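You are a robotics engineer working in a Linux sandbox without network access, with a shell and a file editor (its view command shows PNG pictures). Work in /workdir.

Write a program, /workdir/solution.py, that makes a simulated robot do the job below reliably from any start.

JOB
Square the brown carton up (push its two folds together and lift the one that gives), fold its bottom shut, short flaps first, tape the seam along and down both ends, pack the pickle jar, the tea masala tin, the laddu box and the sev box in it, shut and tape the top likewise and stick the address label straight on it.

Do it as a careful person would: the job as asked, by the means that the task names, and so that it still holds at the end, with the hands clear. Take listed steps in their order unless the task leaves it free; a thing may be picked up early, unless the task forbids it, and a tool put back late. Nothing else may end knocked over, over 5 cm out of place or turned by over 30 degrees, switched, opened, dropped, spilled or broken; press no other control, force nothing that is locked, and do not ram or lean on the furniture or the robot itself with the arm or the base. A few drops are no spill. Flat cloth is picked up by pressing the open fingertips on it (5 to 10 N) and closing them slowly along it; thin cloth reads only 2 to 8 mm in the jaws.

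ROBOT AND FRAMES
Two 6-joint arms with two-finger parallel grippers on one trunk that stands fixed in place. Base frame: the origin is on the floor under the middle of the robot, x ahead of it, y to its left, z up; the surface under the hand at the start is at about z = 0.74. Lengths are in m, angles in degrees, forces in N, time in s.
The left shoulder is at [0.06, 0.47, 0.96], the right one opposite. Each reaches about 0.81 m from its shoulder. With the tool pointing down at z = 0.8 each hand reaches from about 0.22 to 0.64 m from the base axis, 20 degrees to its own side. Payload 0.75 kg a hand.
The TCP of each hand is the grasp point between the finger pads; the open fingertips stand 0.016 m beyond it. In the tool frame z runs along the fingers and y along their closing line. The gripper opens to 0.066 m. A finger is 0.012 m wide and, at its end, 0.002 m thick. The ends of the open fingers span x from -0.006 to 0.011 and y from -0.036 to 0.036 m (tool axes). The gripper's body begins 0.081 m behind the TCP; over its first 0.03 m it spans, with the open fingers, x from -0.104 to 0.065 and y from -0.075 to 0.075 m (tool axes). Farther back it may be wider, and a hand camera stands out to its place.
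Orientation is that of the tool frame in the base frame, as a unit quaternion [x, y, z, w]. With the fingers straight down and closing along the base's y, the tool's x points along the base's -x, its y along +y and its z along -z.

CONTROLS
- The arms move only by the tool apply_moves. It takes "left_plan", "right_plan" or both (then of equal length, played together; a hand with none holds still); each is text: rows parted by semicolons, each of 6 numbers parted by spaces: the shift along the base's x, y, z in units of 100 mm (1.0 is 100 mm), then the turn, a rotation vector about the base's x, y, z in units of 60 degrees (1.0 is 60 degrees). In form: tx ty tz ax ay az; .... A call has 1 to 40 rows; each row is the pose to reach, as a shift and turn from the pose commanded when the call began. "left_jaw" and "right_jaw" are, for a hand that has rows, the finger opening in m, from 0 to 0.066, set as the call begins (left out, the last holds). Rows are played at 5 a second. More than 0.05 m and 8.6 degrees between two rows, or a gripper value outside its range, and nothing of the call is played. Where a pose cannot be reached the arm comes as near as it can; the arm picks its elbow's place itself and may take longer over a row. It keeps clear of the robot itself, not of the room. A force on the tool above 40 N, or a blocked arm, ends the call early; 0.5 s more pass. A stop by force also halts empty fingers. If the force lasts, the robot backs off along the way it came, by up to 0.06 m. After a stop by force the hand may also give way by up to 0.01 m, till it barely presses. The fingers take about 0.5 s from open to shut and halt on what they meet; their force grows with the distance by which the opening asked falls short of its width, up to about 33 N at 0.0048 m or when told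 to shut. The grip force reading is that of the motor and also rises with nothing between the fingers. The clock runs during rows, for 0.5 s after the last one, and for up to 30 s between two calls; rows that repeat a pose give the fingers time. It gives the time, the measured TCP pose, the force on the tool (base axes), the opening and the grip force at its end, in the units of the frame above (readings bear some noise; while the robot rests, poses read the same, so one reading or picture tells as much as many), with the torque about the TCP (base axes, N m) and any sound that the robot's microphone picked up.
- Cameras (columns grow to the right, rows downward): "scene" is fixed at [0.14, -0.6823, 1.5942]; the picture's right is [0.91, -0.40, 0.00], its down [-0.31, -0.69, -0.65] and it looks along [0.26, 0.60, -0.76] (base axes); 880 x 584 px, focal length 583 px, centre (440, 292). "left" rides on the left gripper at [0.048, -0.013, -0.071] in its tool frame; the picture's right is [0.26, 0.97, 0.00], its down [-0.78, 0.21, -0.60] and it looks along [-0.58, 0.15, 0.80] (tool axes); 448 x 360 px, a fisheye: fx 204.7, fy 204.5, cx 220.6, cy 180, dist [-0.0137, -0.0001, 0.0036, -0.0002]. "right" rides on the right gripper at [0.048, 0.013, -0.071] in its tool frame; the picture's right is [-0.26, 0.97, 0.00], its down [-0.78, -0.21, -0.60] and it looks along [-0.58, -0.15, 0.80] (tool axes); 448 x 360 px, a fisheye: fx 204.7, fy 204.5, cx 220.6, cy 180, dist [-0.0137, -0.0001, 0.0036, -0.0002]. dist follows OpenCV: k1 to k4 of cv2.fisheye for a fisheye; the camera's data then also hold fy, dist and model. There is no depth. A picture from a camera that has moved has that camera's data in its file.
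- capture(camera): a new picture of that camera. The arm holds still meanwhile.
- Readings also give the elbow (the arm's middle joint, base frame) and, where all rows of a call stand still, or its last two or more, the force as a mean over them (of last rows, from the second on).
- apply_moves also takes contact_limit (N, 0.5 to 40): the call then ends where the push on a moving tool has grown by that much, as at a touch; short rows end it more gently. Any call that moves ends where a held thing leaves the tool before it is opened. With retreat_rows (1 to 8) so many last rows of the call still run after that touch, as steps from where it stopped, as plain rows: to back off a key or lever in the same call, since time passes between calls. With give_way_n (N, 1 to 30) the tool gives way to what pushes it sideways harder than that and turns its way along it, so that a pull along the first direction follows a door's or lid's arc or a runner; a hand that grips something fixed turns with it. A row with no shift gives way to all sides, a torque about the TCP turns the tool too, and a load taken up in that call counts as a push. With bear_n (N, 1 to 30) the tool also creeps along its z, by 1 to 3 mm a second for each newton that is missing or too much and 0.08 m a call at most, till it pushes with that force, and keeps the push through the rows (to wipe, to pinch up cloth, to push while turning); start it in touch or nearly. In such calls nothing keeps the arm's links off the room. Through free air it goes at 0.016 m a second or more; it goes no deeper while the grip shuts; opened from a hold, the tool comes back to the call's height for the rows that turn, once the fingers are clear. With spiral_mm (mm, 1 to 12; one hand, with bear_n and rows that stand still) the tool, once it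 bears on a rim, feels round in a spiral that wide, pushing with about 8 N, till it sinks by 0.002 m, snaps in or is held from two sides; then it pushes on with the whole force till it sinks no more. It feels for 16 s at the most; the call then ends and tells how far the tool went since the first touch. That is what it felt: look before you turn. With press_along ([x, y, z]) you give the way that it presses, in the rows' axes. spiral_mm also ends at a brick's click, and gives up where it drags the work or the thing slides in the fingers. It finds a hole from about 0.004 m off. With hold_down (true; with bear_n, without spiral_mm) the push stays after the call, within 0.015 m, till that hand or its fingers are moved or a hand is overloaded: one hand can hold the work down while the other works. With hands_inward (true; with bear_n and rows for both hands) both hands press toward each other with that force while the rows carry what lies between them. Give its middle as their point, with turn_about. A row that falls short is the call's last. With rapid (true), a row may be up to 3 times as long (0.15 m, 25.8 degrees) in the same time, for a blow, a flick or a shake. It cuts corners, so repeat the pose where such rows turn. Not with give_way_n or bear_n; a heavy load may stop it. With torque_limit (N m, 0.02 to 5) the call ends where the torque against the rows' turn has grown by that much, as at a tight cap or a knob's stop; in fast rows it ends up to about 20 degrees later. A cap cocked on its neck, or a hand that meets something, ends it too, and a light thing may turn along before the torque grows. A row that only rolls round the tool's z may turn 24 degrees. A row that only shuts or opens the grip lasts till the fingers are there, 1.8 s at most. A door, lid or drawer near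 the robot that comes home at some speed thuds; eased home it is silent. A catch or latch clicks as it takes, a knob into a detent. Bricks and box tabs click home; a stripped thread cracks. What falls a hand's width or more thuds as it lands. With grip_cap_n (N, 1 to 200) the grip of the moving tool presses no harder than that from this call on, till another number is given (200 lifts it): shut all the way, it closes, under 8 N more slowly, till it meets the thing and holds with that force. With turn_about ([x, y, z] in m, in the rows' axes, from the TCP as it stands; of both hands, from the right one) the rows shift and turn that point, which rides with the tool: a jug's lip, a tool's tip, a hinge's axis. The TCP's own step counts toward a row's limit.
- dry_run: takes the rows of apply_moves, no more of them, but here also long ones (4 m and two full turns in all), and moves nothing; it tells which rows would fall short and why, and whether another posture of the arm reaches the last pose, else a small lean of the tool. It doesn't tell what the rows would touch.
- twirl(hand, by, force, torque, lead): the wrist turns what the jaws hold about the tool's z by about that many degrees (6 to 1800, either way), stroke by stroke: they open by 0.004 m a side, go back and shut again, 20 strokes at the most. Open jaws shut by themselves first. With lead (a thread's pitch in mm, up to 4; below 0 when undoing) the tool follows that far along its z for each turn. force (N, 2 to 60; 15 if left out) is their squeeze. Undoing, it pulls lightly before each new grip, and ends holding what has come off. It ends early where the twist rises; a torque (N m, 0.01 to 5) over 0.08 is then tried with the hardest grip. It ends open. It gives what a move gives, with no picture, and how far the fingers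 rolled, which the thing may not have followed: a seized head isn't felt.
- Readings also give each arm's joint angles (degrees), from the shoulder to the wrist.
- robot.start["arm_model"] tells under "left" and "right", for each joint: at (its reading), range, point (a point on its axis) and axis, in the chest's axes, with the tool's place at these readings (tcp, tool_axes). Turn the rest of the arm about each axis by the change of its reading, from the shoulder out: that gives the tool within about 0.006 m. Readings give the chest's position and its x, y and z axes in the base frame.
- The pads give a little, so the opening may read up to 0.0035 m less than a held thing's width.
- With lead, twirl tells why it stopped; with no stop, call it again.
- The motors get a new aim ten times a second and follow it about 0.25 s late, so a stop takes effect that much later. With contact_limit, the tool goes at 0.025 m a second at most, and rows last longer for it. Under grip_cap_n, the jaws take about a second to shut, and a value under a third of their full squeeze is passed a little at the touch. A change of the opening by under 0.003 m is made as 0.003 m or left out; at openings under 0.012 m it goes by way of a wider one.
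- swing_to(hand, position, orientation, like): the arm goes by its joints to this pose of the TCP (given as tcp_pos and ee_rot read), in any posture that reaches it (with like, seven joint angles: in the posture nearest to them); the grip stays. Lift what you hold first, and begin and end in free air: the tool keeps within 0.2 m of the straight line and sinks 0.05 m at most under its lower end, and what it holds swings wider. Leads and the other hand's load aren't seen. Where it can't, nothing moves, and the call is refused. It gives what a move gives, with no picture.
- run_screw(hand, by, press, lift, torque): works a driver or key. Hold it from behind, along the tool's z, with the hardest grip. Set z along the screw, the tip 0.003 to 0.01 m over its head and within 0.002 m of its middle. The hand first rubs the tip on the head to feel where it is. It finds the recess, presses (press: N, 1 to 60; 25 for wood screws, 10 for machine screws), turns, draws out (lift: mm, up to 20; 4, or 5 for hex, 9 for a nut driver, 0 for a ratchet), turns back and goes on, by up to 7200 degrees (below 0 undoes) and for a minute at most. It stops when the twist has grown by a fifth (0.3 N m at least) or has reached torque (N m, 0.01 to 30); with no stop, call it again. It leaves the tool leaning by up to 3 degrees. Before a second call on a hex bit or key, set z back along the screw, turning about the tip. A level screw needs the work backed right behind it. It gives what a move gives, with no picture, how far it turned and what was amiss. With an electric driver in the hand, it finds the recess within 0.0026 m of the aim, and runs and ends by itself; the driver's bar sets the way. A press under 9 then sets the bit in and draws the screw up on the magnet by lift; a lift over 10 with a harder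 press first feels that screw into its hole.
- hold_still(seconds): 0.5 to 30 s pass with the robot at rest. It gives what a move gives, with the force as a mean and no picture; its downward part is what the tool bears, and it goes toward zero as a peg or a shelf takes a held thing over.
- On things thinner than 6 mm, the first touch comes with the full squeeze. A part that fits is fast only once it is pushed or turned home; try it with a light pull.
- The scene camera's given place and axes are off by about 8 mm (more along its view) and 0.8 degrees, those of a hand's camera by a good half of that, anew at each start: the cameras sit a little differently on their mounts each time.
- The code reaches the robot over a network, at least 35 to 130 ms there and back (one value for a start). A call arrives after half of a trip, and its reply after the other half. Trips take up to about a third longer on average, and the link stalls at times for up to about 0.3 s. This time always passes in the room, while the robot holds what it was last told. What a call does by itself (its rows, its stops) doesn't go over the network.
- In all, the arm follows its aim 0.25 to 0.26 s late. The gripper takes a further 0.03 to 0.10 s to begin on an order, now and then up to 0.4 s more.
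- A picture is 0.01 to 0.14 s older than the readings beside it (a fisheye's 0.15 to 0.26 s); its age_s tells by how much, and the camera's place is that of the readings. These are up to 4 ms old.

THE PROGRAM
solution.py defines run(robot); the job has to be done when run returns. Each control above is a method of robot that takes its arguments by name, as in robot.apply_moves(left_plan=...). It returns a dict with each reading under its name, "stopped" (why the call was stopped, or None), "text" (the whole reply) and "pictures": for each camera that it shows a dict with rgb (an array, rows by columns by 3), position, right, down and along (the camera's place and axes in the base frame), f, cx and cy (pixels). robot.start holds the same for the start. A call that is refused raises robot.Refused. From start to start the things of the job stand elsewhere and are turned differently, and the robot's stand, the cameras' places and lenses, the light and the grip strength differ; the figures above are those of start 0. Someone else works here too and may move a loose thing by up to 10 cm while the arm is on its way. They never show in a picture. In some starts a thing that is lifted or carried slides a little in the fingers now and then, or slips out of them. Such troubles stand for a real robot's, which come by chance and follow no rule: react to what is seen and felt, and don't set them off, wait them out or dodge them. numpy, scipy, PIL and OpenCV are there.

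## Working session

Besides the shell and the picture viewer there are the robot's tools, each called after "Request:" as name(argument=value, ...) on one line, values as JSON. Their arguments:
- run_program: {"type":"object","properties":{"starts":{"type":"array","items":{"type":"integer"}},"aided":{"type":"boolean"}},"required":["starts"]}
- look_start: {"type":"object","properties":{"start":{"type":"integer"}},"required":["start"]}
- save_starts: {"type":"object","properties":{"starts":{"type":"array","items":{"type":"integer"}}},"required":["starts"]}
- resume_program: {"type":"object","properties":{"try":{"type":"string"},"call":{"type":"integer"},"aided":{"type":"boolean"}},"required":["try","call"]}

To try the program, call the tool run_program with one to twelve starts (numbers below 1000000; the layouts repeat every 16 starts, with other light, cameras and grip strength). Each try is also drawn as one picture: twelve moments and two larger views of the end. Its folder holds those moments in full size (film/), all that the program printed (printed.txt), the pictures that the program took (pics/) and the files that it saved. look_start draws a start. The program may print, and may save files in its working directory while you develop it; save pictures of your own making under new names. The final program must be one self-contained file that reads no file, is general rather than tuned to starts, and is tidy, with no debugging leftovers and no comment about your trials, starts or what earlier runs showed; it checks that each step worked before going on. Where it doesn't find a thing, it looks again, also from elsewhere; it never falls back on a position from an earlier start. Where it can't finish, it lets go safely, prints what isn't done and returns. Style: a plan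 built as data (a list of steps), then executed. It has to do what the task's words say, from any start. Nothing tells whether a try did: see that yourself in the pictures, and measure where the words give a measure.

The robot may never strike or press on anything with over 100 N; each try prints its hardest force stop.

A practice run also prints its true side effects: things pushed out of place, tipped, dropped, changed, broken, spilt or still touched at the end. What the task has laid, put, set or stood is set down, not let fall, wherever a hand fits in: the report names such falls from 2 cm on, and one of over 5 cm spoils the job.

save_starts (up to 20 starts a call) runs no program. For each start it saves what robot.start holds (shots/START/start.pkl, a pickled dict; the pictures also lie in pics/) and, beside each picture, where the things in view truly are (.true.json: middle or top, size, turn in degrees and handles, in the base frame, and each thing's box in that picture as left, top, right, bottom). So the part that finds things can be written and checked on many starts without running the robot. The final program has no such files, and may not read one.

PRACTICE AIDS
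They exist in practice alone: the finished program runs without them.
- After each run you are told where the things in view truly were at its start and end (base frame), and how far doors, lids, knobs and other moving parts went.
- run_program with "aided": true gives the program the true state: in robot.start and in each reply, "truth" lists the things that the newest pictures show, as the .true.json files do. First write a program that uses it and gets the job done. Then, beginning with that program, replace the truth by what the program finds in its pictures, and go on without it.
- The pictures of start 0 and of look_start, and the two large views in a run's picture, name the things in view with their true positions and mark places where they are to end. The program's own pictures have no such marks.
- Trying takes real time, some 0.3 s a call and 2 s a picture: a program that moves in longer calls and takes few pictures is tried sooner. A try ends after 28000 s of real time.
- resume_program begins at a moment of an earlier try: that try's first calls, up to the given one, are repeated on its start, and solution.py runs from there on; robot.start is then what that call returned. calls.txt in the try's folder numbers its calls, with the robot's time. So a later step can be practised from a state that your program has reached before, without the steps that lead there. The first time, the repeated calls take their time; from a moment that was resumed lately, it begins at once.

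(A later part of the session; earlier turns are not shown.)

Request:
run_program(starts=[300,301,302,303,304,305,306,307,308,309,310,311], aided=false)

```text
start 300: the program ran to its end; ended at 1107 s after 476 calls; force stops 0; side effects: none; picture: runs/097_start300/film.png
truly, at the start (base frame, m): brown carton middle [0.432, 0.126, 0.742], turned -83.0 degrees; pickle jar middle [0.468, 0.466, 0.78], turned -11.0 degrees; brown carton inside top [0.39, 0.121, 0.813], turned -83.0 degrees; tea masala tin middle [0.559, 0.435, 0.779], turned -25.0 degrees; laddu box middle [0.434, 0.369, 0.764], turned -16.0 degrees; sev box middle [0.525, 0.337, 0.766], turned -16.0 degrees; address label middle [0.38, -0.349, 0.815], turned -88.0 degrees; brown carton back bottom flap middle [0.364, -0.023, 0.751], turned to 0.0 degrees (shut 90.0, open 0.0); brown carton front bottom flap middle [0.348, 0.116, 0.742], turned to 0.0 degrees (shut 90.0, open 0.0); brown carton right bottom flap middle [0.372, -0.057, 0.744], turned to -0.0 degrees (shut 90.0, open 0.0); brown carton left bottom flap middle [0.348, 0.152, 0.748], turned to 0.0 degrees (shut 90.0, open 0.0); brown carton back wall middle [0.448, -0.013, 0.751], turned to 178.0 degrees (shut 90.0, open 0.0); brown carton left wall middle [0.428, 0.161, 0.748], turned to 2.0 degrees (shut 90.0, open 0.0); brown carton back top flap middle [0.531, -0.004, 0.751], turned to 0.0 degrees (shut 90.0, open 0.0); brown carton front top flap middle [0.515, 0.135, 0.742], turned to 0.0 degrees (shut 90.0, open 0.0); brown carton left top flap middle [0.507, 0.17, 0.748], turned to 0.0 degrees (shut 90.0, open 0.0)
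truly, at the end (base frame, m): brown carton middle [0.443, 0.061, 0.79], turned -7.0 degrees; address label middle [0.437, -0.03, 0.84], turned -95.0 degrees; label feeder middle [0.406, -0.348, 0.777], turned -88.0 degrees; yellow tray middle [0.495, 0.399, 0.746], turned -19.0 degrees; folded yellow t-shirt middle [0.483, -0.659, 0.77], turned -89.0 degrees; red tape gun middle [0.449, -0.186, 0.769], turned 1.0 degrees; folded yellow t-shirt middle [0.487, -0.655, 0.75], turned -91.0 degrees; brown carton back wall middle [0.424, -0.082, 0.79], turned to 89.5 degrees (shut 90.0, open 0.0); brown carton back top flap middle [0.428, -0.046, 0.838], turned to 90.1 degrees (shut 90.0, open 0.0)
truly, parts that move: brown carton back bottom flap turns from 90 (shut) to 0 (open) degrees: 0 at the start, -0.2 to 90.3 on the way, 90 at the end; brown carton front bottom flap turns from 90 (shut) to 0 (open) degrees: 0 at the start, -0.7 to 90.3 on the way, 90 at the end; brown carton right bottom flap turns from 90 (shut) to 0 (open) degrees: -0 at the start, -3.1 to 126.9 on the way, 89.7 at the end; brown carton left bottom flap turns from 90 (shut) to 0 (open) degrees: 0 at the start, 0 to 131.8 on the way, 89.7 at the end; brown carton back wall turns from 90 (shut) to 0 (open) degrees: 178 at the start, 45 to 178 on the way, 89.5 at the end; brown carton left wall turns from 90 (shut) to 0 (open) degrees: 2 at the start, 2 to 135 on the way, 90.5 at the end; brown carton back top flap turns from 90 (shut) to 0 (open) degrees: 0 at the start, -78.8 to 90.3 on the way, 90.1 at the end; brown carton front top flap turns from 90 (shut) to 0 (open) degrees: 0 at the start, -76.8 to 90.3 on the way, 90.2 at the end
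The carton is packed, taped and labelled.

start 301: the program ran to its end; ended at 974 s after 438 calls; force stops 0; side effects: none; picture: runs/097_start301/film.png
truly, at the start (base frame, m): brown carton middle [0.37, -0.014, 0.742], turned -75.0 degrees; pickle jar middle [0.524, 0.267, 0.78], turned -152.0 degrees; brown carton inside top [0.329, -0.025, 0.813], turned -75.0 degrees; tea masala tin middle [0.434, 0.234, 0.779], turned -166.0 degrees; laddu box middle [0.489, 0.364, 0.764], turned -157.0 degrees; sev box middle [0.399, 0.331, 0.766], turned -157.0 degrees; address label middle [0.402, -0.495, 0.815], turned -94.0 degrees; yellow tray middle [0.46, 0.302, 0.746], turned -160.0 degrees; brown carton back wall middle [0.406, -0.15, 0.751], turned to 178.0 degrees (shut 90.0, open 0.0); brown carton back bottom flap middle [0.325, -0.171, 0.751], turned to 0.0 degrees (shut 90.0, open 0.0); brown carton front bottom flap middle [0.289, -0.036, 0.742], turned to 0.0 degrees (shut 90.0, open 0.0); brown carton left bottom flap middle [0.284, -0.001, 0.748], turned to 0.0 degrees (shut 90.0, open 0.0); brown carton left wall middle [0.361, 0.02, 0.748], turned to 2.0 degrees (shut 90.0, open 0.0); brown carton right bottom flap middle [0.338, -0.204, 0.744], turned to -0.0 degrees (shut 90.0, open 0.0); brown carton right wall middle [0.415, -0.184, 0.744], turned to 2.0 degrees (shut 90.0, open 0.0); brown carton back top flap middle [0.487, -0.128, 0.751], turned to 0.0 degrees (shut 90.0, open 0.0)
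truly, at the end (base frame, m): brown carton middle [0.4, -0.069, 0.79], turned -36.0 degrees; address label middle [0.371, -0.113, 0.84], turned 54.0 degrees; label feeder middle [0.428, -0.497, 0.777], turned -94.0 degrees; red tape gun middle [0.426, -0.346, 0.769], turned -8.0 degrees; brown carton back top flap middle [0.336, -0.157, 0.838], turned to 90.1 degrees (shut 90.0, open 0.0); brown carton right top flap middle [0.415, -0.169, 0.834], turned to 90.0 degrees (shut 90.0, open 0.0); brown carton back wall middle [0.315, -0.185, 0.79], turned to 90.1 degrees (shut 90.0, open 0.0); yellow tray middle [0.46, 0.302, 0.746], turned -160.0 degrees; brown carton right wall middle [0.444, -0.19, 0.79], turned to 89.9 degrees (shut 90.0, open 0.0); brown carton front top flap middle [0.379, -0.098, 0.838], turned to 90.3 degrees (shut 90.0, open 0.0); brown carton left top flap middle [0.3, -0.085, 0.834], turned to 89.9 degrees (shut 90.0, open 0.0); brown carton left wall middle [0.271, -0.064, 0.79], turned to 89.9 degrees (shut 90.0, open 0.0)
truly, parts that move: brown carton back wall turns from 90 (shut) to 0 (open) degrees: 178 at the start, 48.7 to 178 on the way, 90.1 at the end; brown carton back bottom flap turns from 90 (shut) to 0 (open) degrees: 0 at the start, -1.2 to 90.3 on the way, 90 at the end; brown carton front bottom flap turns from 90 (shut) to 0 (open) degrees: 0 at the start, -1.5 to 90.3 on the way, 90 at the end; brown carton left bottom flap turns from 90 (shut) to 0 (open) degrees: 0 at the start, -1.2 to 132.3 on the way, 89.7 at the end; brown carton left wall turns from 90 (shut) to 0 (open) degrees: 2 at the start, 2 to 131.3 on the way, 89.9 at the end; brown carton right bottom flap turns from 90 (shut) to 0 (open) degrees: -0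 at the start, -1.8 to 124 on the way, 89.7 at the end; brown carton right wall turns from 90 (shut) to 0 (open) degrees: 2 at the start, 2 to 131.3 on the way, 89.9 at the end; brown carton back top flap turns from 90 (shut) to 0 (open) degrees: 0 at the start, -81.1 to 90.3 on the way, 90.1 at the end
The carton is packed, taped and labelled.

start 302: the program ran to its end; ended at 1114 s after 476 calls; force stops 0; side effects: none; picture: runs/097_start302/film.png
truly, at the start (base frame, m): brown carton middle [0.452, 0.076, 0.742], turned -104.0 degrees; pickle jar middle [0.48, 0.287, 0.78], turned 162.0 degrees; brown carton inside top [0.411, 0.086, 0.813], turned -104.0 degrees; tea masala tin middle [0.394, 0.33, 0.779], turned 148.0 degrees; laddu box middle [0.526, 0.379, 0.764], turned 157.0 degrees; sev box middle [0.44, 0.422, 0.766], turned 157.0 degrees; address label middle [0.374, -0.402, 0.815], turned -93.0 degrees; brown carton back bottom flap middle [0.337, -0.039, 0.751], turned to 0.0 degrees (shut 90.0, open 0.0); brown carton back wall middle [0.418, -0.06, 0.751], turned to 178.0 degrees (shut 90.0, open 0.0); brown carton front bottom flap middle [0.37, 0.096, 0.742], turned to 0.0 degrees (shut 90.0, open 0.0); brown carton left bottom flap middle [0.383, 0.129, 0.748], turned to 0.0 degrees (shut 90.0, open 0.0); brown carton back top flap middle [0.5, -0.08, 0.751], turned to 0.0 degrees (shut 90.0, open 0.0); yellow tray middle [0.462, 0.357, 0.746], turned 154.0 degrees; brown carton left wall middle [0.46, 0.11, 0.748], turned to 2.0 degrees (shut 90.0, open 0.0); brown carton front top flap middle [0.533, 0.056, 0.742], turned to 0.0 degrees (shut 90.0, open 0.0); brown carton left top flap middle [0.538, 0.091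, 0.748], turned to 0.0 degrees (shut 90.0, open 0.0)
truly, at the end (base frame, m): brown carton middle [0.483, 0.018, 0.79], turned -14.0 degrees; address label middle [0.468, -0.07, 0.84], turned -103.0 degrees; label feeder middle [0.4, -0.404, 0.777], turned -93.0 degrees; yellow tray middle [0.462, 0.357, 0.746], turned 154.0 degrees; red tape gun middle [0.519, -0.221, 0.769], turned 2.0 degrees; brown carton back wall middle [0.449, -0.122, 0.79], turned to 90.2 degrees (shut 90.0, open 0.0); brown carton back top flap middle [0.458, -0.087, 0.838], turned to 90.1 degrees (shut 90.0, open 0.0); folded yellow t-shirt middle [0.534, -0.709, 0.77], turned -89.0 degrees; folded yellow t-shirt middle [0.537, -0.705, 0.75], turned -91.0 degrees; brown carton left top flap middle [0.397, -0.035, 0.834], turned to 89.9 degrees (shut 90.0, open 0.0)
truly, parts that move: brown carton back bottom flap turns from 90 (shut) to 0 (open) degrees: 0 at the start, 0 to 90.3 on the way, 90 at the end; brown carton back wall turns from 90 (shut) to 0 (open) degrees: 178 at the start, 47.2 to 178 on the way, 90.2 at the end; brown carton front bottom flap turns from 90 (shut) to 0 (open) degrees: 0 at the start, -0.4 to 90.3 on the way, 90 at the end; brown carton left bottom flap turns from 90 (shut) to 0 (open) degrees: 0 at the start, -0.7 to 111.4 on the way, 89.7 at the end; brown carton back top flap turns from 90 (shut) to 0 (open) degrees: 0 at the start, -79.7 to 90.3 on the way, 90.1 at the end; brown carton left wall turns from 90 (shut) to 0 (open) degrees: 2 at the start, 2 to 132.8 on the way, 89.8 at the end; brown carton front top flap turns from 90 (shut) to 0 (open) degrees: 0 at the start, -79.1 to 90.3 on the way, 90.2 at the end; brown carton left top flap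 turns from 90 (shut) to 0 (open) degrees: 0 at the start, -84.2 to 98.5 on the way, 89.9 at the end
The carton is packed, taped and labelled.

start 303: the program ran to its end; ended at 981 s after 428 calls; force stops 0; side effects: none; picture: runs/097_start303/film.png
truly, at the start (base frame, m): brown carton middle [0.414, -0.007, 0.742], turned -90.0 degrees; pickle jar middle [0.413, 0.255, 0.78], turned 124.0 degrees; brown carton inside top [0.372, -0.007, 0.813], turned -90.0 degrees; tea masala tin middle [0.37, 0.341, 0.779], turned 110.0 degrees; laddu box middle [0.505, 0.301, 0.764], turned 119.0 degrees; sev box middle [0.463, 0.387, 0.766], turned 119.0 degrees; address label middle [0.391, -0.503, 0.815], turned -88.0 degrees; yellow tray middle [0.441, 0.322, 0.746], turned 116.0 degrees; brown carton back bottom flap middle [0.331, -0.147, 0.751], turned to 0.0 degrees (shut 90.0, open 0.0); brown carton front bottom flap middle [0.331, -0.008, 0.742], turned to 0.0 degrees (shut 90.0, open 0.0); brown carton left bottom flap middle [0.334, 0.028, 0.748], turned to 0.0 degrees (shut 90.0, open 0.0); brown carton back wall middle [0.415, -0.147, 0.751], turned to 178.0 degrees (shut 90.0, open 0.0); brown carton left wall middle [0.414, 0.028, 0.748], turned to 2.0 degrees (shut 90.0, open 0.0); brown carton back top flap middle [0.499, -0.146, 0.751], turned to 0.0 degrees (shut 90.0, open 0.0); brown carton front top flap middle [0.498, -0.006, 0.742], turned to 0.0 degrees (shut 90.0, open 0.0); brown carton left top flap middle [0.494, 0.029, 0.748], turned to 0.0 degrees (shut 90.0, open 0.0)
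truly, at the end (base frame, m): brown carton middle [0.414, -0.068, 0.79], turned -37.0 degrees; address label middle [0.364, -0.141, 0.84], turned 53.0 degrees; label feeder middle [0.416, -0.502, 0.777], turned -88.0 degrees; red tape gun middle [0.441, -0.322, 0.769], turned -1.0 degrees; yellow tray middle [0.441, 0.322, 0.746], turned 116.0 degrees; brown carton back top flap middle [0.351, -0.155, 0.838], turned to 90.1 degrees (shut 90.0, open 0.0); brown carton right top flap middle [0.428, -0.169, 0.834], turned to 89.9 degrees (shut 90.0, open 0.0); brown carton back wall middle [0.329, -0.184, 0.79], turned to 91.0 degrees (shut 90.0, open 0.0); brown carton right wall middle [0.457, -0.19, 0.79], turned to 89.0 degrees (shut 90.0, open 0.0); brown carton front top flap middle [0.392, -0.096, 0.838], turned to 90.2 degrees (shut 90.0, open 0.0); brown carton left top flap middle [0.315, -0.082, 0.834], turned to 89.9 degrees (shut 90.0, open 0.0); brown carton left wall middle [0.286, -0.061, 0.79], turned to 89.0 degrees (shut 90.0, open 0.0)
truly, parts that move: brown carton back bottom flap turns from 90 (shut) to 0 (open) degrees: 0 at the start, -1 to 90.3 on the way, 90 at the end; brown carton front bottom flap turns from 90 (shut) to 0 (open) degrees: 0 at the start, -2.2 to 90.4 on the way, 90 at the end; brown carton left bottom flap turns from 90 (shut) to 0 (open) degrees: 0 at the start, -0.2 to 126 on the way, 89.7 at the end; brown carton back wall turns from 90 (shut) to 0 (open) degrees: 178 at the start, 45.6 to 178 on the way, 91 at the end; brown carton left wall turns from 90 (shut) to 0 (open) degrees: 2 at the start, 2 to 134.4 on the way, 89 at the end; brown carton back top flap turns from 90 (shut) to 0 (open) degrees: 0 at the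 start, -85.3 to 90.3 on the way, 90.1 at the end; brown carton front top flap turns from 90 (shut) to 0 (open) degrees: 0 at the start, -79.5 to 90.3 on the way, 90.2 at the end; brown carton left top flap turns from 90 (shut) to 0 (open) degrees: 0 at the start, -82.4 to 102.7 on the way, 89.9 at the end
The carton is packed, taped and labelled.

start 304: the program ran to its end; ended at 992 s after 433 calls; force stops 0; side effects: none; picture: runs/097_start304/film.png
truly, at the start (base frame, m): brown carton middle [0.467, -0.021, 0.742], turned -79.0 degrees; pickle jar middle [0.554, 0.392, 0.78], turned -71.0 degrees; brown carton inside top [0.425, -0.029, 0.813], turned -79.0 degrees; tea masala tin middle [0.573, 0.298, 0.779], turned -85.0 degrees; laddu box middle [0.453, 0.372, 0.764], turned -76.0 degrees; sev box middle [0.472, 0.278, 0.766], turned -76.0 degrees; address label middle [0.427, -0.499, 0.815], turned -95.0 degrees; yellow tray middle [0.51, 0.334, 0.746], turned -79.0 degrees; brown carton front bottom flap middle [0.384, -0.037, 0.742], turned to 0.0 degrees (shut 90.0, open 0.0); brown carton left bottom flap middle [0.381, -0.002, 0.748], turned to 0.0 degrees (shut 90.0, open 0.0); brown carton back bottom flap middle [0.411, -0.174, 0.751], turned to 0.0 degrees (shut 90.0, open 0.0); brown carton left wall middle [0.46, 0.013, 0.748], turned to 2.0 degrees (shut 90.0, open 0.0); brown carton left top flap middle [0.538, 0.029, 0.748], turned to 0.0 degrees (shut 90.0, open 0.0); brown carton back wall middle [0.493, -0.158, 0.751], turned to 178.0 degrees (shut 90.0, open 0.0); brown carton front top flap middle [0.549, -0.005, 0.742], turned to 0.0 degrees (shut 90.0, open 0.0); brown carton back top flap middle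 [0.575, -0.142, 0.751], turned to 0.0 degrees (shut 90.0, open 0.0)
truly, at the end (base frame, m): brown carton middle [0.433, -0.099, 0.79], turned -39.0 degrees; address label middle [0.38, -0.167, 0.84], turned 52.0 degrees; label feeder middle [0.453, -0.501, 0.777], turned -94.0 degrees; brown carton back top flap middle [0.364, -0.182, 0.838], turned to 89.4 degrees (shut 90.0, open 0.0); brown carton right top flap middle [0.442, -0.2, 0.834], turned to 89.9 degrees (shut 90.0, open 0.0); brown carton back wall middle [0.342, -0.21, 0.79], turned to 90.0 degrees (shut 90.0, open 0.0); red tape gun middle [0.498, -0.329, 0.769], turned -2.0 degrees; yellow tray middle [0.51, 0.334, 0.746], turned -79.0 degrees; brown carton front top flap middle [0.41, -0.127, 0.838], turned to 90.2 degrees (shut 90.0, open 0.0); brown carton left top flap middle [0.332, -0.11, 0.834], turned to 89.9 degrees (shut 90.0, open 0.0); brown carton left wall middle [0.305, -0.087, 0.79], turned to 90.0 degrees (shut 90.0, open 0.0)
truly, parts that move: brown carton front bottom flap turns from 90 (shut) to 0 (open) degrees: 0 at the start, -2.8 to 90.3 on the way, 90 at the end; brown carton left bottom flap turns from 90 (shut) to 0 (open) degrees: 0 at the start, -1.3 to 125.3 on the way, 89.7 at the end; brown carton back bottom flap turns from 90 (shut) to 0 (open) degrees: 0 at the start, -1.5 to 90.3 on the way, 90 at the end; brown carton left wall turns from 90 (shut) to 0 (open) degrees: 2 at the start, 2 to 135 on the way, 90 at the end; brown carton left top flap turns from 90 (shut) to 0 (open) degrees: 0 at the start, -87.2 to 101.1 on the way, 89.9 at the end; brown carton back wall turns from 90 (shut) to 0 (open) degrees: 178 at the start, 45 to 178 on the way, 90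 at the end; brown carton front top flap turns from 90 (shut) to 0 (open) degrees: 0 at the start, -83 to 90.3 on the way, 90.2 at the end; brown carton back top flap turns from 90 (shut) to 0 (open) degrees: 0 at the start, -81.2 to 90.3 on the way, 89.4 at the end
The carton is packed, taped and labelled.

start 305: the program ran to its end; ended at 1062 s after 468 calls; force stops 0; side effects: none; picture: runs/097_start305/film.png
truly, at the start (base frame, m): brown carton middle [0.427, 0.05, 0.742], turned -91.0 degrees; pickle jar middle [0.53, 0.464, 0.78], turned -54.0 degrees; brown carton inside top [0.384, 0.051, 0.813], turned -91.0 degrees; tea masala tin middle [0.576, 0.379, 0.779], turned -68.0 degrees; laddu box middle [0.44, 0.415, 0.764], turned -59.0 degrees; sev box middle [0.486, 0.33, 0.766], turned -59.0 degrees; address label middle [0.382, -0.46, 0.815], turned -82.0 degrees; brown carton back bottom flap middle [0.34, -0.088, 0.751], turned to 0.0 degrees (shut 90.0, open 0.0); brown carton back wall middle [0.424, -0.09, 0.751], turned to 178.0 degrees (shut 90.0, open 0.0); brown carton front bottom flap middle [0.343, 0.052, 0.742], turned to 0.0 degrees (shut 90.0, open 0.0); brown carton left bottom flap middle [0.347, 0.087, 0.748], turned to 0.0 degrees (shut 90.0, open 0.0); brown carton back top flap middle [0.508, -0.091, 0.751], turned to 0.0 degrees (shut 90.0, open 0.0); brown carton left wall middle [0.427, 0.085, 0.748], turned to 2.0 degrees (shut 90.0, open 0.0); yellow tray middle [0.505, 0.395, 0.746], turned -62.0 degrees; brown carton front top flap middle [0.51, 0.049, 0.742], turned to 0.0 degrees (shut 90.0, open 0.0); brown carton left top flap middle [0.507, 0.084, 0.748], turned to 0.0 degrees (shut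 90.0, open 0.0)
truly, at the end (base frame, m): brown carton middle [0.418, -0.052, 0.79], turned -35.0 degrees; address label middle [0.387, -0.093, 0.84], turned -125.0 degrees; label feeder middle [0.408, -0.457, 0.777], turned -82.0 degrees; red tape gun middle [0.448, -0.28, 0.769], turned -7.0 degrees; yellow tray middle [0.505, 0.395, 0.746], turned -62.0 degrees; brown carton back top flap middle [0.356, -0.14, 0.838], turned to 89.9 degrees (shut 90.0, open 0.0); brown carton back wall middle [0.335, -0.169, 0.79], turned to 90.3 degrees (shut 90.0, open 0.0); brown carton right top flap middle [0.434, -0.152, 0.834], turned to 89.9 degrees (shut 90.0, open 0.0); brown carton right wall middle [0.464, -0.173, 0.79], turned to 89.7 degrees (shut 90.0, open 0.0); brown carton front top flap middle [0.397, -0.081, 0.838], turned to 90.3 degrees (shut 90.0, open 0.0); brown carton left top flap middle [0.318, -0.069, 0.834], turned to 89.9 degrees (shut 90.0, open 0.0); folded yellow t-shirt middle [0.483, -0.759, 0.77], turned -89.0 degrees
truly, parts that move: brown carton back bottom flap turns from 90 (shut) to 0 (open) degrees: 0 at the start, 0 to 90.3 on the way, 90 at the end; brown carton back wall turns from 90 (shut) to 0 (open) degrees: 178 at the start, 45 to 178 on the way, 90.3 at the end; brown carton front bottom flap turns from 90 (shut) to 0 (open) degrees: 0 at the start, -1.3 to 90.3 on the way, 90 at the end; brown carton left bottom flap turns from 90 (shut) to 0 (open) degrees: 0 at the start, -1 to 131.8 on the way, 89.7 at the end; brown carton back top flap turns from 90 (shut) to 0 (open) degrees: 0 at the start, -84.2 to 90.3 on the way, 89.9 at the end; brown carton left wall turns from 90 (shut) to 0 (open) degrees: 2 at the start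, 2 to 135 on the way, 89.7 at the end; brown carton front top flap turns from 90 (shut) to 0 (open) degrees: 0 at the start, -79.6 to 90.3 on the way, 90.3 at the end; brown carton left top flap turns from 90 (shut) to 0 (open) degrees: 0 at the start, -80.4 to 100.7 on the way, 89.9 at the end
The carton is packed, taped and labelled.

start 306: the program ran to its end; ended at 536 s after 245 calls; force stops 1, the hardest at 40 N; side effects: none; picture: runs/097_start306/film.png
truly, at the start (base frame, m): brown carton middle [0.393, 0.153, 0.742], turned -62.0 degrees; pickle jar middle [0.377, 0.38, 0.78], turned 110.0 degrees; brown carton inside top [0.356, 0.133, 0.813], turned -62.0 degrees; tea masala tin middle [0.356, 0.474, 0.779], turned 96.0 degrees; laddu box middle [0.477, 0.402, 0.764], turned 105.0 degrees; sev box middle [0.457, 0.496, 0.766], turned 105.0 degrees; address label middle [0.44, -0.348, 0.815], turned -90.0 degrees; brown carton back bottom flap middle [0.385, -0.01, 0.751], turned to 0.0 degrees (shut 90.0, open 0.0); brown carton front bottom flap middle [0.319, 0.113, 0.742], turned to 0.0 degrees (shut 90.0, open 0.0); brown carton left bottom flap middle [0.306, 0.146, 0.748], turned to 0.0 degrees (shut 90.0, open 0.0); brown carton back wall middle [0.459, 0.029, 0.751], turned to 178.0 degrees (shut 90.0, open 0.0); yellow tray middle [0.42, 0.439, 0.746], turned 102.0 degrees; brown carton left wall middle [0.377, 0.184, 0.748], turned to 2.0 degrees (shut 90.0, open 0.0); brown carton back top flap middle [0.533, 0.069, 0.751], turned to 0.0 degrees (shut 90.0, open 0.0); red tape gun middle [0.444, -0.177, 0.769], turned -6.0 degrees; brown carton front top flap middle [0.467, 0.192, 0.742], turned to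 0.0 degrees (shut 90.0, open 0.0)
truly, at the end (base frame, m): brown carton middle [0.339, -0.2, 0.859], turned -34.0 degrees; pickle jar middle [0.377, 0.38, 0.78], turned 110.0 degrees; brown carton inside top [0.379, -0.141, 0.901], turned -34.0 degrees; tea masala tin middle [0.356, 0.474, 0.779], turned 96.0 degrees; laddu box middle [0.477, 0.402, 0.764], turned 105.0 degrees; sev box middle [0.457, 0.496, 0.766], turned 105.0 degrees; address label middle [0.44, -0.348, 0.815], turned -90.0 degrees; brown carton front bottom flap middle [0.355, -0.177, 0.929], turned to 52.4 degrees (shut 90.0, open 0.0); label feeder middle [0.466, -0.348, 0.777], turned -90.0 degrees; yellow tray middle [0.42, 0.439, 0.746], turned 102.0 degrees; brown carton right bottom flap middle [0.438, -0.18, 0.905], turned to 86.9 degrees (shut 90.0, open 0.0); brown carton right wall middle [0.468, -0.2, 0.859], turned to 89.9 degrees (shut 90.0, open 0.0); brown carton front top flap middle [0.34, -0.199, 0.775], turned to 1.7 degrees (shut 90.0, open 0.0); brown carton back bottom flap middle [0.403, -0.103, 0.93], turned to 49.7 degrees (shut 90.0, open 0.0); brown carton left bottom flap middle [0.319, -0.101, 0.905], turned to 87.0 degrees (shut 90.0, open 0.0); brown carton right top flap middle [0.468, -0.2, 0.779], turned to 0.0 degrees (shut 90.0, open 0.0)
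truly, parts that move: brown carton back bottom flap turns from 90 (shut) to 0 (open) degrees: 0 at the start, -2.8 to 90.2 on the way, 49.7 at the end; brown carton front bottom flap turns from 90 (shut) to 0 (open) degrees: 0 at the start, -1.4 to 90.3 on the way, 52.4 at the end; brown carton left bottom flap turns from 90 (shut) to 0 (open) degrees: 0 at the start, 0 to 131.7 on the way, 87 at the end; brown carton back wall turns from 90 (shut) to 0 (open) degrees: 178 at the start, 48.5 to 178 on the way, 90.1 at the end; brown carton left wall turns from 90 (shut) to 0 (open) degrees: 2 at the start, 2 to 131.5 on the way, 89.9 at the end; brown carton back top flap turns from 90 (shut) to 0 (open) degrees: 0 at the start, 0 to 1.7 on the way, 0.7 at the end; brown carton front top flap turns from 90 (shut) to 0 (open) degrees: 0 at the start, 0 to 5.7 on the way, 1.7 at the end; brown carton left top flap turns from 90 (shut) to 0 (open) degrees: 0 at the start, 0 to 0 on the way, 0 at the end
Hitch at 361 s: a move was stopped in row 8 (right hand): the held thing left the tool.
Hitch at 394 s: a move was stopped in row 1 (right hand): the force on the tool passed its limit at 40 N (the readings are from after the stop).
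Hitch at 429 s: the gun's handle was missed.
Hitch at 480 s: a move was stopped in row 3 (right hand): the held thing left the tool.
Hitch at 525 s: the tape gun can't be found.
Stopped, as the tape gun can't be found. Not done: tape the bottom; tip the carton over; stand it on its bottom; spread the short flaps; spread the long flaps; pack the pickle jar; pack the tea masala tin; pack the laddu box; pack the sev box; see that all is packed; raise the long flaps; raise the short flaps; clear the place for taping the top; bring the carton to the tape gun for its top; fold the top's short flaps; fold the top's long flaps; tape the top; put the tape gun back; stick the label on; press the label down; take the hands away

start 307: the program ran to its end; ended at 1005 s after 426 calls; force stops 0; side effects: none; picture: runs/097_start307/film.png
truly, at the start (base frame, m): brown carton middle [0.425, -0.01, 0.742], turned -90.0 degrees; pickle jar middle [0.368, 0.273, 0.78], turned 53.0 degrees; brown carton inside top [0.382, -0.01, 0.813], turned -90.0 degrees; tea masala tin middle [0.437, 0.341, 0.779], turned 39.0 degrees; laddu box middle [0.441, 0.2, 0.764], turned 48.0 degrees; sev box middle [0.509, 0.268, 0.766], turned 48.0 degrees; address label middle [0.393, -0.495, 0.815], turned -90.0 degrees; yellow tray middle [0.441, 0.268, 0.746], turned 45.0 degrees; brown carton back bottom flap middle [0.341, -0.15, 0.751], turned to 0.0 degrees (shut 90.0, open 0.0); brown carton front bottom flap middle [0.341, -0.01, 0.742], turned to 0.0 degrees (shut 90.0, open 0.0); brown carton left bottom flap middle [0.345, 0.025, 0.748], turned to 0.0 degrees (shut 90.0, open 0.0); brown carton right bottom flap middle [0.345, -0.185, 0.744], turned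 to -0.0 degrees (shut 90.0, open 0.0); brown carton back wall middle [0.425, -0.15, 0.751], turned to 178.0 degrees (shut 90.0, open 0.0); brown carton left wall middle [0.425, 0.025, 0.748], turned to 2.0 degrees (shut 90.0, open 0.0); brown carton right wall middle [0.424, -0.185, 0.744], turned to 2.0 degrees (shut 90.0, open 0.0); brown carton left top flap middle [0.504, 0.025, 0.748], turned to 0.0 degrees (shut 90.0, open 0.0)
truly, at the end (base frame, m): brown carton middle [0.397, -0.073, 0.79], turned -34.0 degrees; address label middle [0.346, -0.15, 0.84], turned 58.0 degrees; label feeder middle [0.419, -0.495, 0.777], turned -90.0 degrees; red tape gun middle [0.468, -0.35, 0.769], turned -16.0 degrees; brown carton back top flap middle [0.336, -0.162, 0.838], turned to 90.1 degrees (shut 90.0, open 0.0); brown carton right top flap middle [0.416, -0.171, 0.834], turned to 89.9 degrees (shut 90.0, open 0.0); brown carton back wall middle [0.316, -0.191, 0.79], turned to 89.6 degrees (shut 90.0, open 0.0); yellow tray middle [0.441, 0.268, 0.746], turned 45.0 degrees; brown carton right wall middle [0.445, -0.192, 0.79], turned to 90.4 degrees (shut 90.0, open 0.0); brown carton front top flap middle [0.378, -0.102, 0.838], turned to 90.2 degrees (shut 90.0, open 0.0); brown carton left top flap middle [0.298, -0.092, 0.834], turned to 89.9 degrees (shut 90.0, open 0.0); brown carton left wall middle [0.268, -0.072, 0.79], turned to 90.4 degrees (shut 90.0, open 0.0)
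truly, parts that move: brown carton back bottom flap turns from 90 (shut) to 0 (open) degrees: 0 at the start, -1.4 to 90.3 on the way, 90 at the end; brown carton front bottom flap turns from 90 (shut) to 0 (open) degrees: 0 at the start, -2.1 to 90.3 on the way, 90 at the end; brown carton left bottom flap turns from 90 (shut) to 0 (open) degrees: 0 at the start, -2.2 to 132.4 on the way, 89.7 at the end; brown carton right bottom flap turns from 90 (shut) to 0 (open) degrees: -0 at the start, -1.3 to 124.1 on the way, 89.7 at the end; brown carton back wall turns from 90 (shut) to 0 (open) degrees: 178 at the start, 45 to 178 on the way, 89.6 at the end; brown carton left wall turns from 90 (shut) to 0 (open) degrees: 2 at the start, 2 to 135 on the way, 90.4 at the end; brown carton right wall turns from 90 (shut) to 0 (open) degrees: 2 at the start, 2 to 135 on the way, 90.4 at the end; brown carton left top flap turns from 90 (shut) to 0 (open) degrees: 0 at the start, -85 to 101.1 on the way, 89.9 at the end
Hitch at 448 s: the carton has been moved.
The carton is packed, taped and labelled.

start 308: the program ran to its end; ended at 1159 s after 491 calls; force stops 0; side effects: none; picture: runs/097_start308/film.png
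truly, at the start (base frame, m): brown carton middle [0.367, 0.077, 0.742], turned -79.0 degrees; pickle jar middle [0.462, 0.375, 0.78], turned -164.0 degrees; brown carton inside top [0.326, 0.069, 0.813], turned -79.0 degrees; tea masala tin middle [0.367, 0.362, 0.779], turned -178.0 degrees; laddu box middle [0.449, 0.477, 0.764], turned -169.0 degrees; sev box middle [0.354, 0.464, 0.766], turned -169.0 degrees; address label middle [0.387, -0.401, 0.815], turned -85.0 degrees; brown carton back wall middle [0.393, -0.061, 0.751], turned to 178.0 degrees (shut 90.0, open 0.0); brown carton back bottom flap middle [0.31, -0.076, 0.751], turned to 0.0 degrees (shut 90.0, open 0.0); brown carton front bottom flap middle [0.285, 0.061, 0.742], turned to 0.0 degrees (shut 90.0, open 0.0); brown carton back top flap middle [0.475, -0.046, 0.751], turned to 0.0 degrees (shut 90.0, open 0.0); brown carton left wall middle [0.361, 0.111, 0.748], turned to 2.0 degrees (shut 90.0, open 0.0); brown carton left bottom flap middle [0.282, 0.096, 0.748], turned to 0.0 degrees (shut 90.0, open 0.0); brown carton front top flap middle [0.45, 0.092, 0.742], turned to 0.0 degrees (shut 90.0, open 0.0); brown carton left top flap middle [0.439, 0.126, 0.748], turned to 0.0 degrees (shut 90.0, open 0.0); red tape gun middle [0.41, -0.248, 0.769], turned -2.0 degrees
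truly, at the end (base frame, m): brown carton middle [0.437, -0.001, 0.79], turned -20.0 degrees; address label middle [0.407, -0.082, 0.84], turned -106.0 degrees; label feeder middle [0.412, -0.398, 0.777], turned -84.0 degrees; yellow tray middle [0.408, 0.423, 0.746], turned -172.0 degrees; red tape gun middle [0.412, -0.246, 0.769], turned -2.0 degrees; brown carton back wall middle [0.39, -0.136, 0.79], turned to 91.0 degrees (shut 90.0, open 0.0); brown carton back top flap middle [0.402, -0.103, 0.838], turned to 89.8 degrees (shut 90.0, open 0.0); folded yellow t-shirt middle [0.453, -0.721, 0.77], turned -85.0 degrees; folded yellow t-shirt middle [0.452, -0.713, 0.75], turned -89.0 degrees; brown carton right top flap middle [0.48, -0.094, 0.834], turned to 89.9 degrees (shut 90.0, open 0.0); brown carton left top flap middle [0.347, -0.043, 0.834], turned to 89.9 degrees (shut 90.0, open 0.0); brown carton right wall middle [0.514, -0.105, 0.79], turned to 89.0 degrees (shut 90.0, open 0.0); brown carton front top flap middle [0.425, -0.034, 0.838], turned to 90.2 degrees (shut 90.0, open 0.0)
truly, parts that move: brown carton back wall turns from 90 (shut) to 0 (open) degrees: 178 at the start, 45 to 178 on the way, 91 at the end; brown carton back bottom flap turns from 90 (shut) to 0 (open) degrees: 0 at the start, -1.2 to 90.3 on the way, 90 at the end; brown carton front bottom flap turns from 90 (shut) to 0 (open) degrees: 0 at the start, -1.7 to 90.3 on the way, 90 at the end; brown carton back top flap turns from 90 (shut) to 0 (open) degrees: 0 at the start, -77.2 to 90.3 on the way, 89.8 at the end; brown carton left wall turns from 90 (shut) to 0 (open) degrees: 2 at the start, 2 to 135 on the way, 89 at the end; brown carton left bottom flap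 turns from 90 (shut) to 0 (open) degrees: 0 at the start, -0.6 to 126.3 on the way, 89.7 at the end; brown carton front top flap turns from 90 (shut) to 0 (open) degrees: 0 at the start, -78.2 to 90.4 on the way, 90.2 at the end; brown carton left top flap turns from 90 (shut) to 0 (open) degrees: 0 at the start, -85.3 to 101.1 on the way, 89.9 at the end
The carton is packed, taped and labelled.

start 309: the program ran to its end; ended at 994 s after 449 calls; force stops 0; side effects: none; picture: runs/097_start309/film.png
truly, at the start (base frame, m): brown carton middle [0.406, 0.037, 0.742], turned -87.0 degrees; pickle jar middle [0.531, 0.226, 0.78], turned 168.0 degrees; brown carton inside top [0.364, 0.035, 0.813], turned -87.0 degrees; tea masala tin middle [0.441, 0.259, 0.779], turned 154.0 degrees; laddu box middle [0.567, 0.322, 0.764], turned 163.0 degrees; sev box middle [0.477, 0.356, 0.766], turned 163.0 degrees; address label middle [0.383, -0.459, 0.815], turned -84.0 degrees; brown carton back bottom flap middle [0.33, -0.107, 0.751], turned to 0.0 degrees (shut 90.0, open 0.0); brown carton back wall middle [0.414, -0.102, 0.751], turned to 178.0 degrees (shut 90.0, open 0.0); brown carton front bottom flap middle [0.323, 0.033, 0.742], turned to 0.0 degrees (shut 90.0, open 0.0); yellow tray middle [0.505, 0.294, 0.746], turned 160.0 degrees; brown carton left bottom flap middle [0.325, 0.068, 0.748], turned to 0.0 degrees (shut 90.0, open 0.0); brown carton back top flap middle [0.498, -0.098, 0.751], turned to 0.0 degrees (shut 90.0, open 0.0); brown carton left wall middle [0.404, 0.072, 0.748], turned to 2.0 degrees (shut 90.0, open 0.0); brown carton front top flap middle [0.49, 0.042, 0.742], turned to 0.0 degrees (shut 90.0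, open 0.0); brown carton left top flap middle [0.484, 0.077, 0.748], turned to 0.0 degrees (shut 90.0, open 0.0)
truly, at the end (base frame, m): brown carton middle [0.407, -0.068, 0.79], turned -37.0 degrees; address label middle [0.383, -0.459, 0.815], turned -84.0 degrees; label feeder middle [0.409, -0.456, 0.777], turned -84.0 degrees; red tape gun middle [0.453, -0.353, 0.769], turned 9.0 degrees; brown carton back top flap middle [0.343, -0.155, 0.838], turned to 89.9 degrees (shut 90.0, open 0.0); brown carton right top flap middle [0.421, -0.169, 0.834], turned to 90.0 degrees (shut 90.0, open 0.0); brown carton back wall middle [0.321, -0.184, 0.79], turned to 90.3 degrees (shut 90.0, open 0.0); brown carton right wall middle [0.45, -0.19, 0.79], turned to 89.7 degrees (shut 90.0, open 0.0); yellow tray middle [0.505, 0.294, 0.746], turned 160.0 degrees; brown carton front top flap middle [0.385, -0.097, 0.838], turned to 90.3 degrees (shut 90.0, open 0.0); brown carton left top flap middle [0.307, -0.084, 0.834], turned to 90.0 degrees (shut 90.0, open 0.0); brown carton left wall middle [0.278, -0.063, 0.79], turned to 89.7 degrees (shut 90.0, open 0.0); folded yellow t-shirt middle [0.483, -0.759, 0.77], turned -89.0 degrees
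truly, parts that move: brown carton back bottom flap turns from 90 (shut) to 0 (open) degrees: 0 at the start, -1.2 to 90.3 on the way, 90 at the end; brown carton back wall turns from 90 (shut) to 0 (open) degrees: 178 at the start, 45 to 178 on the way, 90.3 at the end; brown carton front bottom flap turns from 90 (shut) to 0 (open) degrees: 0 at the start, -2 to 90.3 on the way, 90 at the end; brown carton left bottom flap turns from 90 (shut) to 0 (open) degrees: 0 at the start, -3.2 to 131.4 on the way, 89.7 at the end; brown carton back top flap turns from 90 (shut) to 0 (open) degrees: 0 at the start, -80.5 to 90.3 on the way, 89.9 at the end; brown carton left wall turns from 90 (shut) to 0 (open) degrees: 2 at the start, 2 to 135 on the way, 89.7 at the end; brown carton front top flap turns from 90 (shut) to 0 (open) degrees: 0 at the start, -81.3 to 90.3 on the way, 90.3 at the end; brown carton left top flap turns from 90 (shut) to 0 (open) degrees: 0 at the start, -82.9 to 96.7 on the way, 90 at the end
Hitch at 619 s: a move was stopped in row 5 (left hand): the held thing left the tool.
Hitch at 912 s: a move was stopped in row 30 (right hand): the held thing left the tool.
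Hitch at 933 s: the right hand has no room.
Hitch at 950 s: the right hand has no room.
Hitch at 967 s: the right hand has no room.
Hitch at 984 s: the right hand has no room.
Stopped, as the right hand has no room. Not done: tape the top; put the tape gun back; stick the label on; press the label down; take the hands away

start 310: the program ran to its end; ended at 1184 s after 501 calls; force stops 0; side effects: none; picture: runs/097_start310/film.png
truly, at the start (base frame, m): brown carton middle [0.459, 0.052, 0.742], turned -99.0 degrees; pickle jar middle [0.489, 0.381, 0.78], turned 59.0 degrees; brown carton inside top [0.417, 0.058, 0.813], turned -99.0 degrees; tea masala tin middle [0.549, 0.456, 0.779], turned 45.0 degrees; laddu box middle [0.57, 0.317, 0.764], turned 54.0 degrees; sev box middle [0.629, 0.392, 0.766], turned 54.0 degrees; address label middle [0.452, -0.46, 0.815], turned -85.0 degrees; brown carton back bottom flap middle [0.355, -0.074, 0.751], turned to 0.0 degrees (shut 90.0, open 0.0); brown carton back wall middle [0.438, -0.086, 0.751], turned to 178.0 degrees (shut 90.0, open 0.0); brown carton front bottom flap middle [0.376, 0.065, 0.742], turned to 0.0 degrees (shut 90.0, open 0.0); brown carton back top flap middle [0.521, -0.099, 0.751], turned to 0.0 degrees (shut 90.0, open 0.0); brown carton left bottom flap middle [0.385, 0.099, 0.748], turned to 0.0 degrees (shut 90.0, open 0.0); brown carton left wall middle [0.464, 0.087, 0.748], turned to 2.0 degrees (shut 90.0, open 0.0); yellow tray middle [0.562, 0.384, 0.746], turned 51.0 degrees; brown carton front top flap middle [0.542, 0.039, 0.742], turned to 0.0 degrees (shut 90.0, open 0.0); brown carton left top flap middle [0.543, 0.075, 0.748], turned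 to 0.0 degrees (shut 90.0, open 0.0)
truly, at the end (base frame, m): brown carton middle [0.49, -0.033, 0.79], turned -39.0 degrees; address label middle [0.441, -0.114, 0.84], turned 53.0 degrees; label feeder middle [0.478, -0.458, 0.777], turned -85.0 degrees; red tape gun middle [0.499, -0.28, 0.769], turned -4.0 degrees; brown carton back top flap middle [0.423, -0.118, 0.838], turned to 89.8 degrees (shut 90.0, open 0.0); brown carton back wall middle [0.401, -0.146, 0.79], turned to 90.4 degrees (shut 90.0, open 0.0); yellow tray middle [0.562, 0.384, 0.746], turned 51.0 degrees; brown carton left top flap middle [0.39, -0.045, 0.834], turned to 89.9 degrees (shut 90.0, open 0.0); brown carton front top flap middle [0.468, -0.061, 0.838], turned to 90.2 degrees (shut 90.0, open 0.0)
truly, parts that move: brown carton back bottom flap turns from 90 (shut) to 0 (open) degrees: 0 at the start, 0 to 90.3 on the way, 90 at the end; brown carton back wall turns from 90 (shut) to 0 (open) degrees: 178 at the start, 45.4 to 178 on the way, 90.4 at the end; brown carton front bottom flap turns from 90 (shut) to 0 (open) degrees: 0 at the start, -1.9 to 90.3 on the way, 90 at the end; brown carton back top flap turns from 90 (shut) to 0 (open) degrees: 0 at the start, -82.6 to 90.3 on the way, 89.8 at the end; brown carton left bottom flap turns from 90 (shut) to 0 (open) degrees: 0 at the start, -4.2 to 120.8 on the way, 89.7 at the end; brown carton left wall turns from 90 (shut) to 0 (open) degrees: 2 at the start, 2 to 134.6 on the way, 89.6 at the end; brown carton front top flap turns from 90 (shut) to 0 (open) degrees: 0 at the start, -87.7 to 90.3 on the way, 90.2 at the end; brown carton left top flap turns from 90 (shut) to 0 (open) degrees: 0 at the start,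 -86.1 to 101 on the way, 89.9 at the end
Hitch at 268 s: a flap catches on something.
The carton is packed, taped and labelled.

start 311: the program ran to its end; ended at 1083 s after 479 calls; force stops 0; side effects: none; picture: runs/097_start311/film.png
truly, at the start (base frame, m): brown carton middle [0.426, 0.04, 0.742], turned -96.0 degrees; pickle jar middle [0.452, 0.307, 0.78], turned 174.0 degrees; brown carton inside top [0.384, 0.044, 0.813], turned -96.0 degrees; tea masala tin middle [0.359, 0.331, 0.779], turned 160.0 degrees; laddu box middle [0.477, 0.407, 0.764], turned 169.0 degrees; sev box middle [0.384, 0.431, 0.766], turned 169.0 degrees; address label middle [0.412, -0.458, 0.815], turned -86.0 degrees; brown carton back bottom flap middle [0.329, -0.091, 0.751], turned to 0.0 degrees (shut 90.0, open 0.0); brown carton back wall middle [0.412, -0.099, 0.751], turned to 178.0 degrees (shut 90.0, open 0.0); brown carton right wall middle [0.409, -0.134, 0.744], turned to 2.0 degrees (shut 90.0, open 0.0); brown carton front bottom flap middle [0.342, 0.048, 0.742], turned to 0.0 degrees (shut 90.0, open 0.0); brown carton left bottom flap middle [0.35, 0.083, 0.748], turned to 0.0 degrees (shut 90.0, open 0.0); brown carton back top flap middle [0.496, -0.107, 0.751], turned to 0.0 degrees (shut 90.0, open 0.0); brown carton left wall middle [0.429, 0.075, 0.748], turned to 2.0 degrees (shut 90.0, open 0.0); brown carton front top flap middle [0.509, 0.032, 0.742], turned to 0.0 degrees (shut 90.0, open 0.0); brown carton left top flap middle [0.509, 0.067, 0.748], turned to 0.0 degrees (shut 90.0, open 0.0)
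truly, at the end (base frame, m): brown carton middle [0.4, -0.065, 0.79], turned -34.0 degrees; address label middle [0.373, -0.112, 0.841], turned 55.0 degrees; label feeder middle [0.438, -0.457, 0.777], turned -86.0 degrees; yellow tray middle [0.419, 0.372, 0.746], turned 166.0 degrees; red tape gun middle [0.435, -0.298, 0.769], turned -4.0 degrees; brown carton back top flap middle [0.339, -0.155, 0.838], turned to 89.9 degrees (shut 90.0, open 0.0); brown carton right top flap middle [0.418, -0.165, 0.834], turned to 89.9 degrees (shut 90.0, open 0.0); brown carton back wall middle [0.319, -0.184, 0.79], turned to 90.1 degrees (shut 90.0, open 0.0); brown carton right wall middle [0.447, -0.185, 0.79], turned to 89.9 degrees (shut 90.0, open 0.0); brown carton front top flap middle [0.38, -0.095, 0.838], turned to 90.2 degrees (shut 90.0, open 0.0); brown carton left top flap middle [0.3, -0.085, 0.834], turned to 89.9 degrees (shut 90.0, open 0.0); brown carton left wall middle [0.271, -0.065, 0.79], turned to 89.9 degrees (shut 90.0, open 0.0); folded yellow t-shirt middle [0.483, -0.759, 0.77], turned -89.0 degrees; folded yellow t-shirt middle [0.487, -0.755, 0.75], turned -91.0 degrees
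truly, parts that move: brown carton back bottom flap turns from 90 (shut) to 0 (open) degrees: 0 at the start, -0.8 to 90.3 on the way, 90 at the end; brown carton back wall turns from 90 (shut) to 0 (open) degrees: 178 at the start, 45 to 178 on the way, 90.1 at the end; brown carton right wall turns from 90 (shut) to 0 (open) degrees: 2 at the start, 2 to 135 on the way, 89.9 at the end; brown carton front bottom flap turns from 90 (shut) to 0 (open) degrees: 0 at the start, -0.9 to 90.3 on the way, 90 at the end; brown carton left bottom flap turns from 90 (shut) to 0 (open) degrees: 0 at the start, -0.5 to 131.4 on the way, 89.7 at the end; brown carton back top flap turns from 90 (shut) to 0 (open) degrees: 0 at the start, -80.8 to 90.3 on the way, 89.9 at the end; brown carton left wall turns from 90 (shut) to 0 (open) degrees: 2 at the start, 2 to 135 on the way, 89.9 at the end; brown carton front top flap turns from 90 (shut) to 0 (open) degrees: 0 at the start, -80.4 to 90.4 on the way, 90.2 at the end
Hitch at 110 s: the carton isn't square.
Hitch at 694 s: a move was stopped in row 5 (left hand): the held thing left the tool.
The carton is packed, taped and labelled.
```

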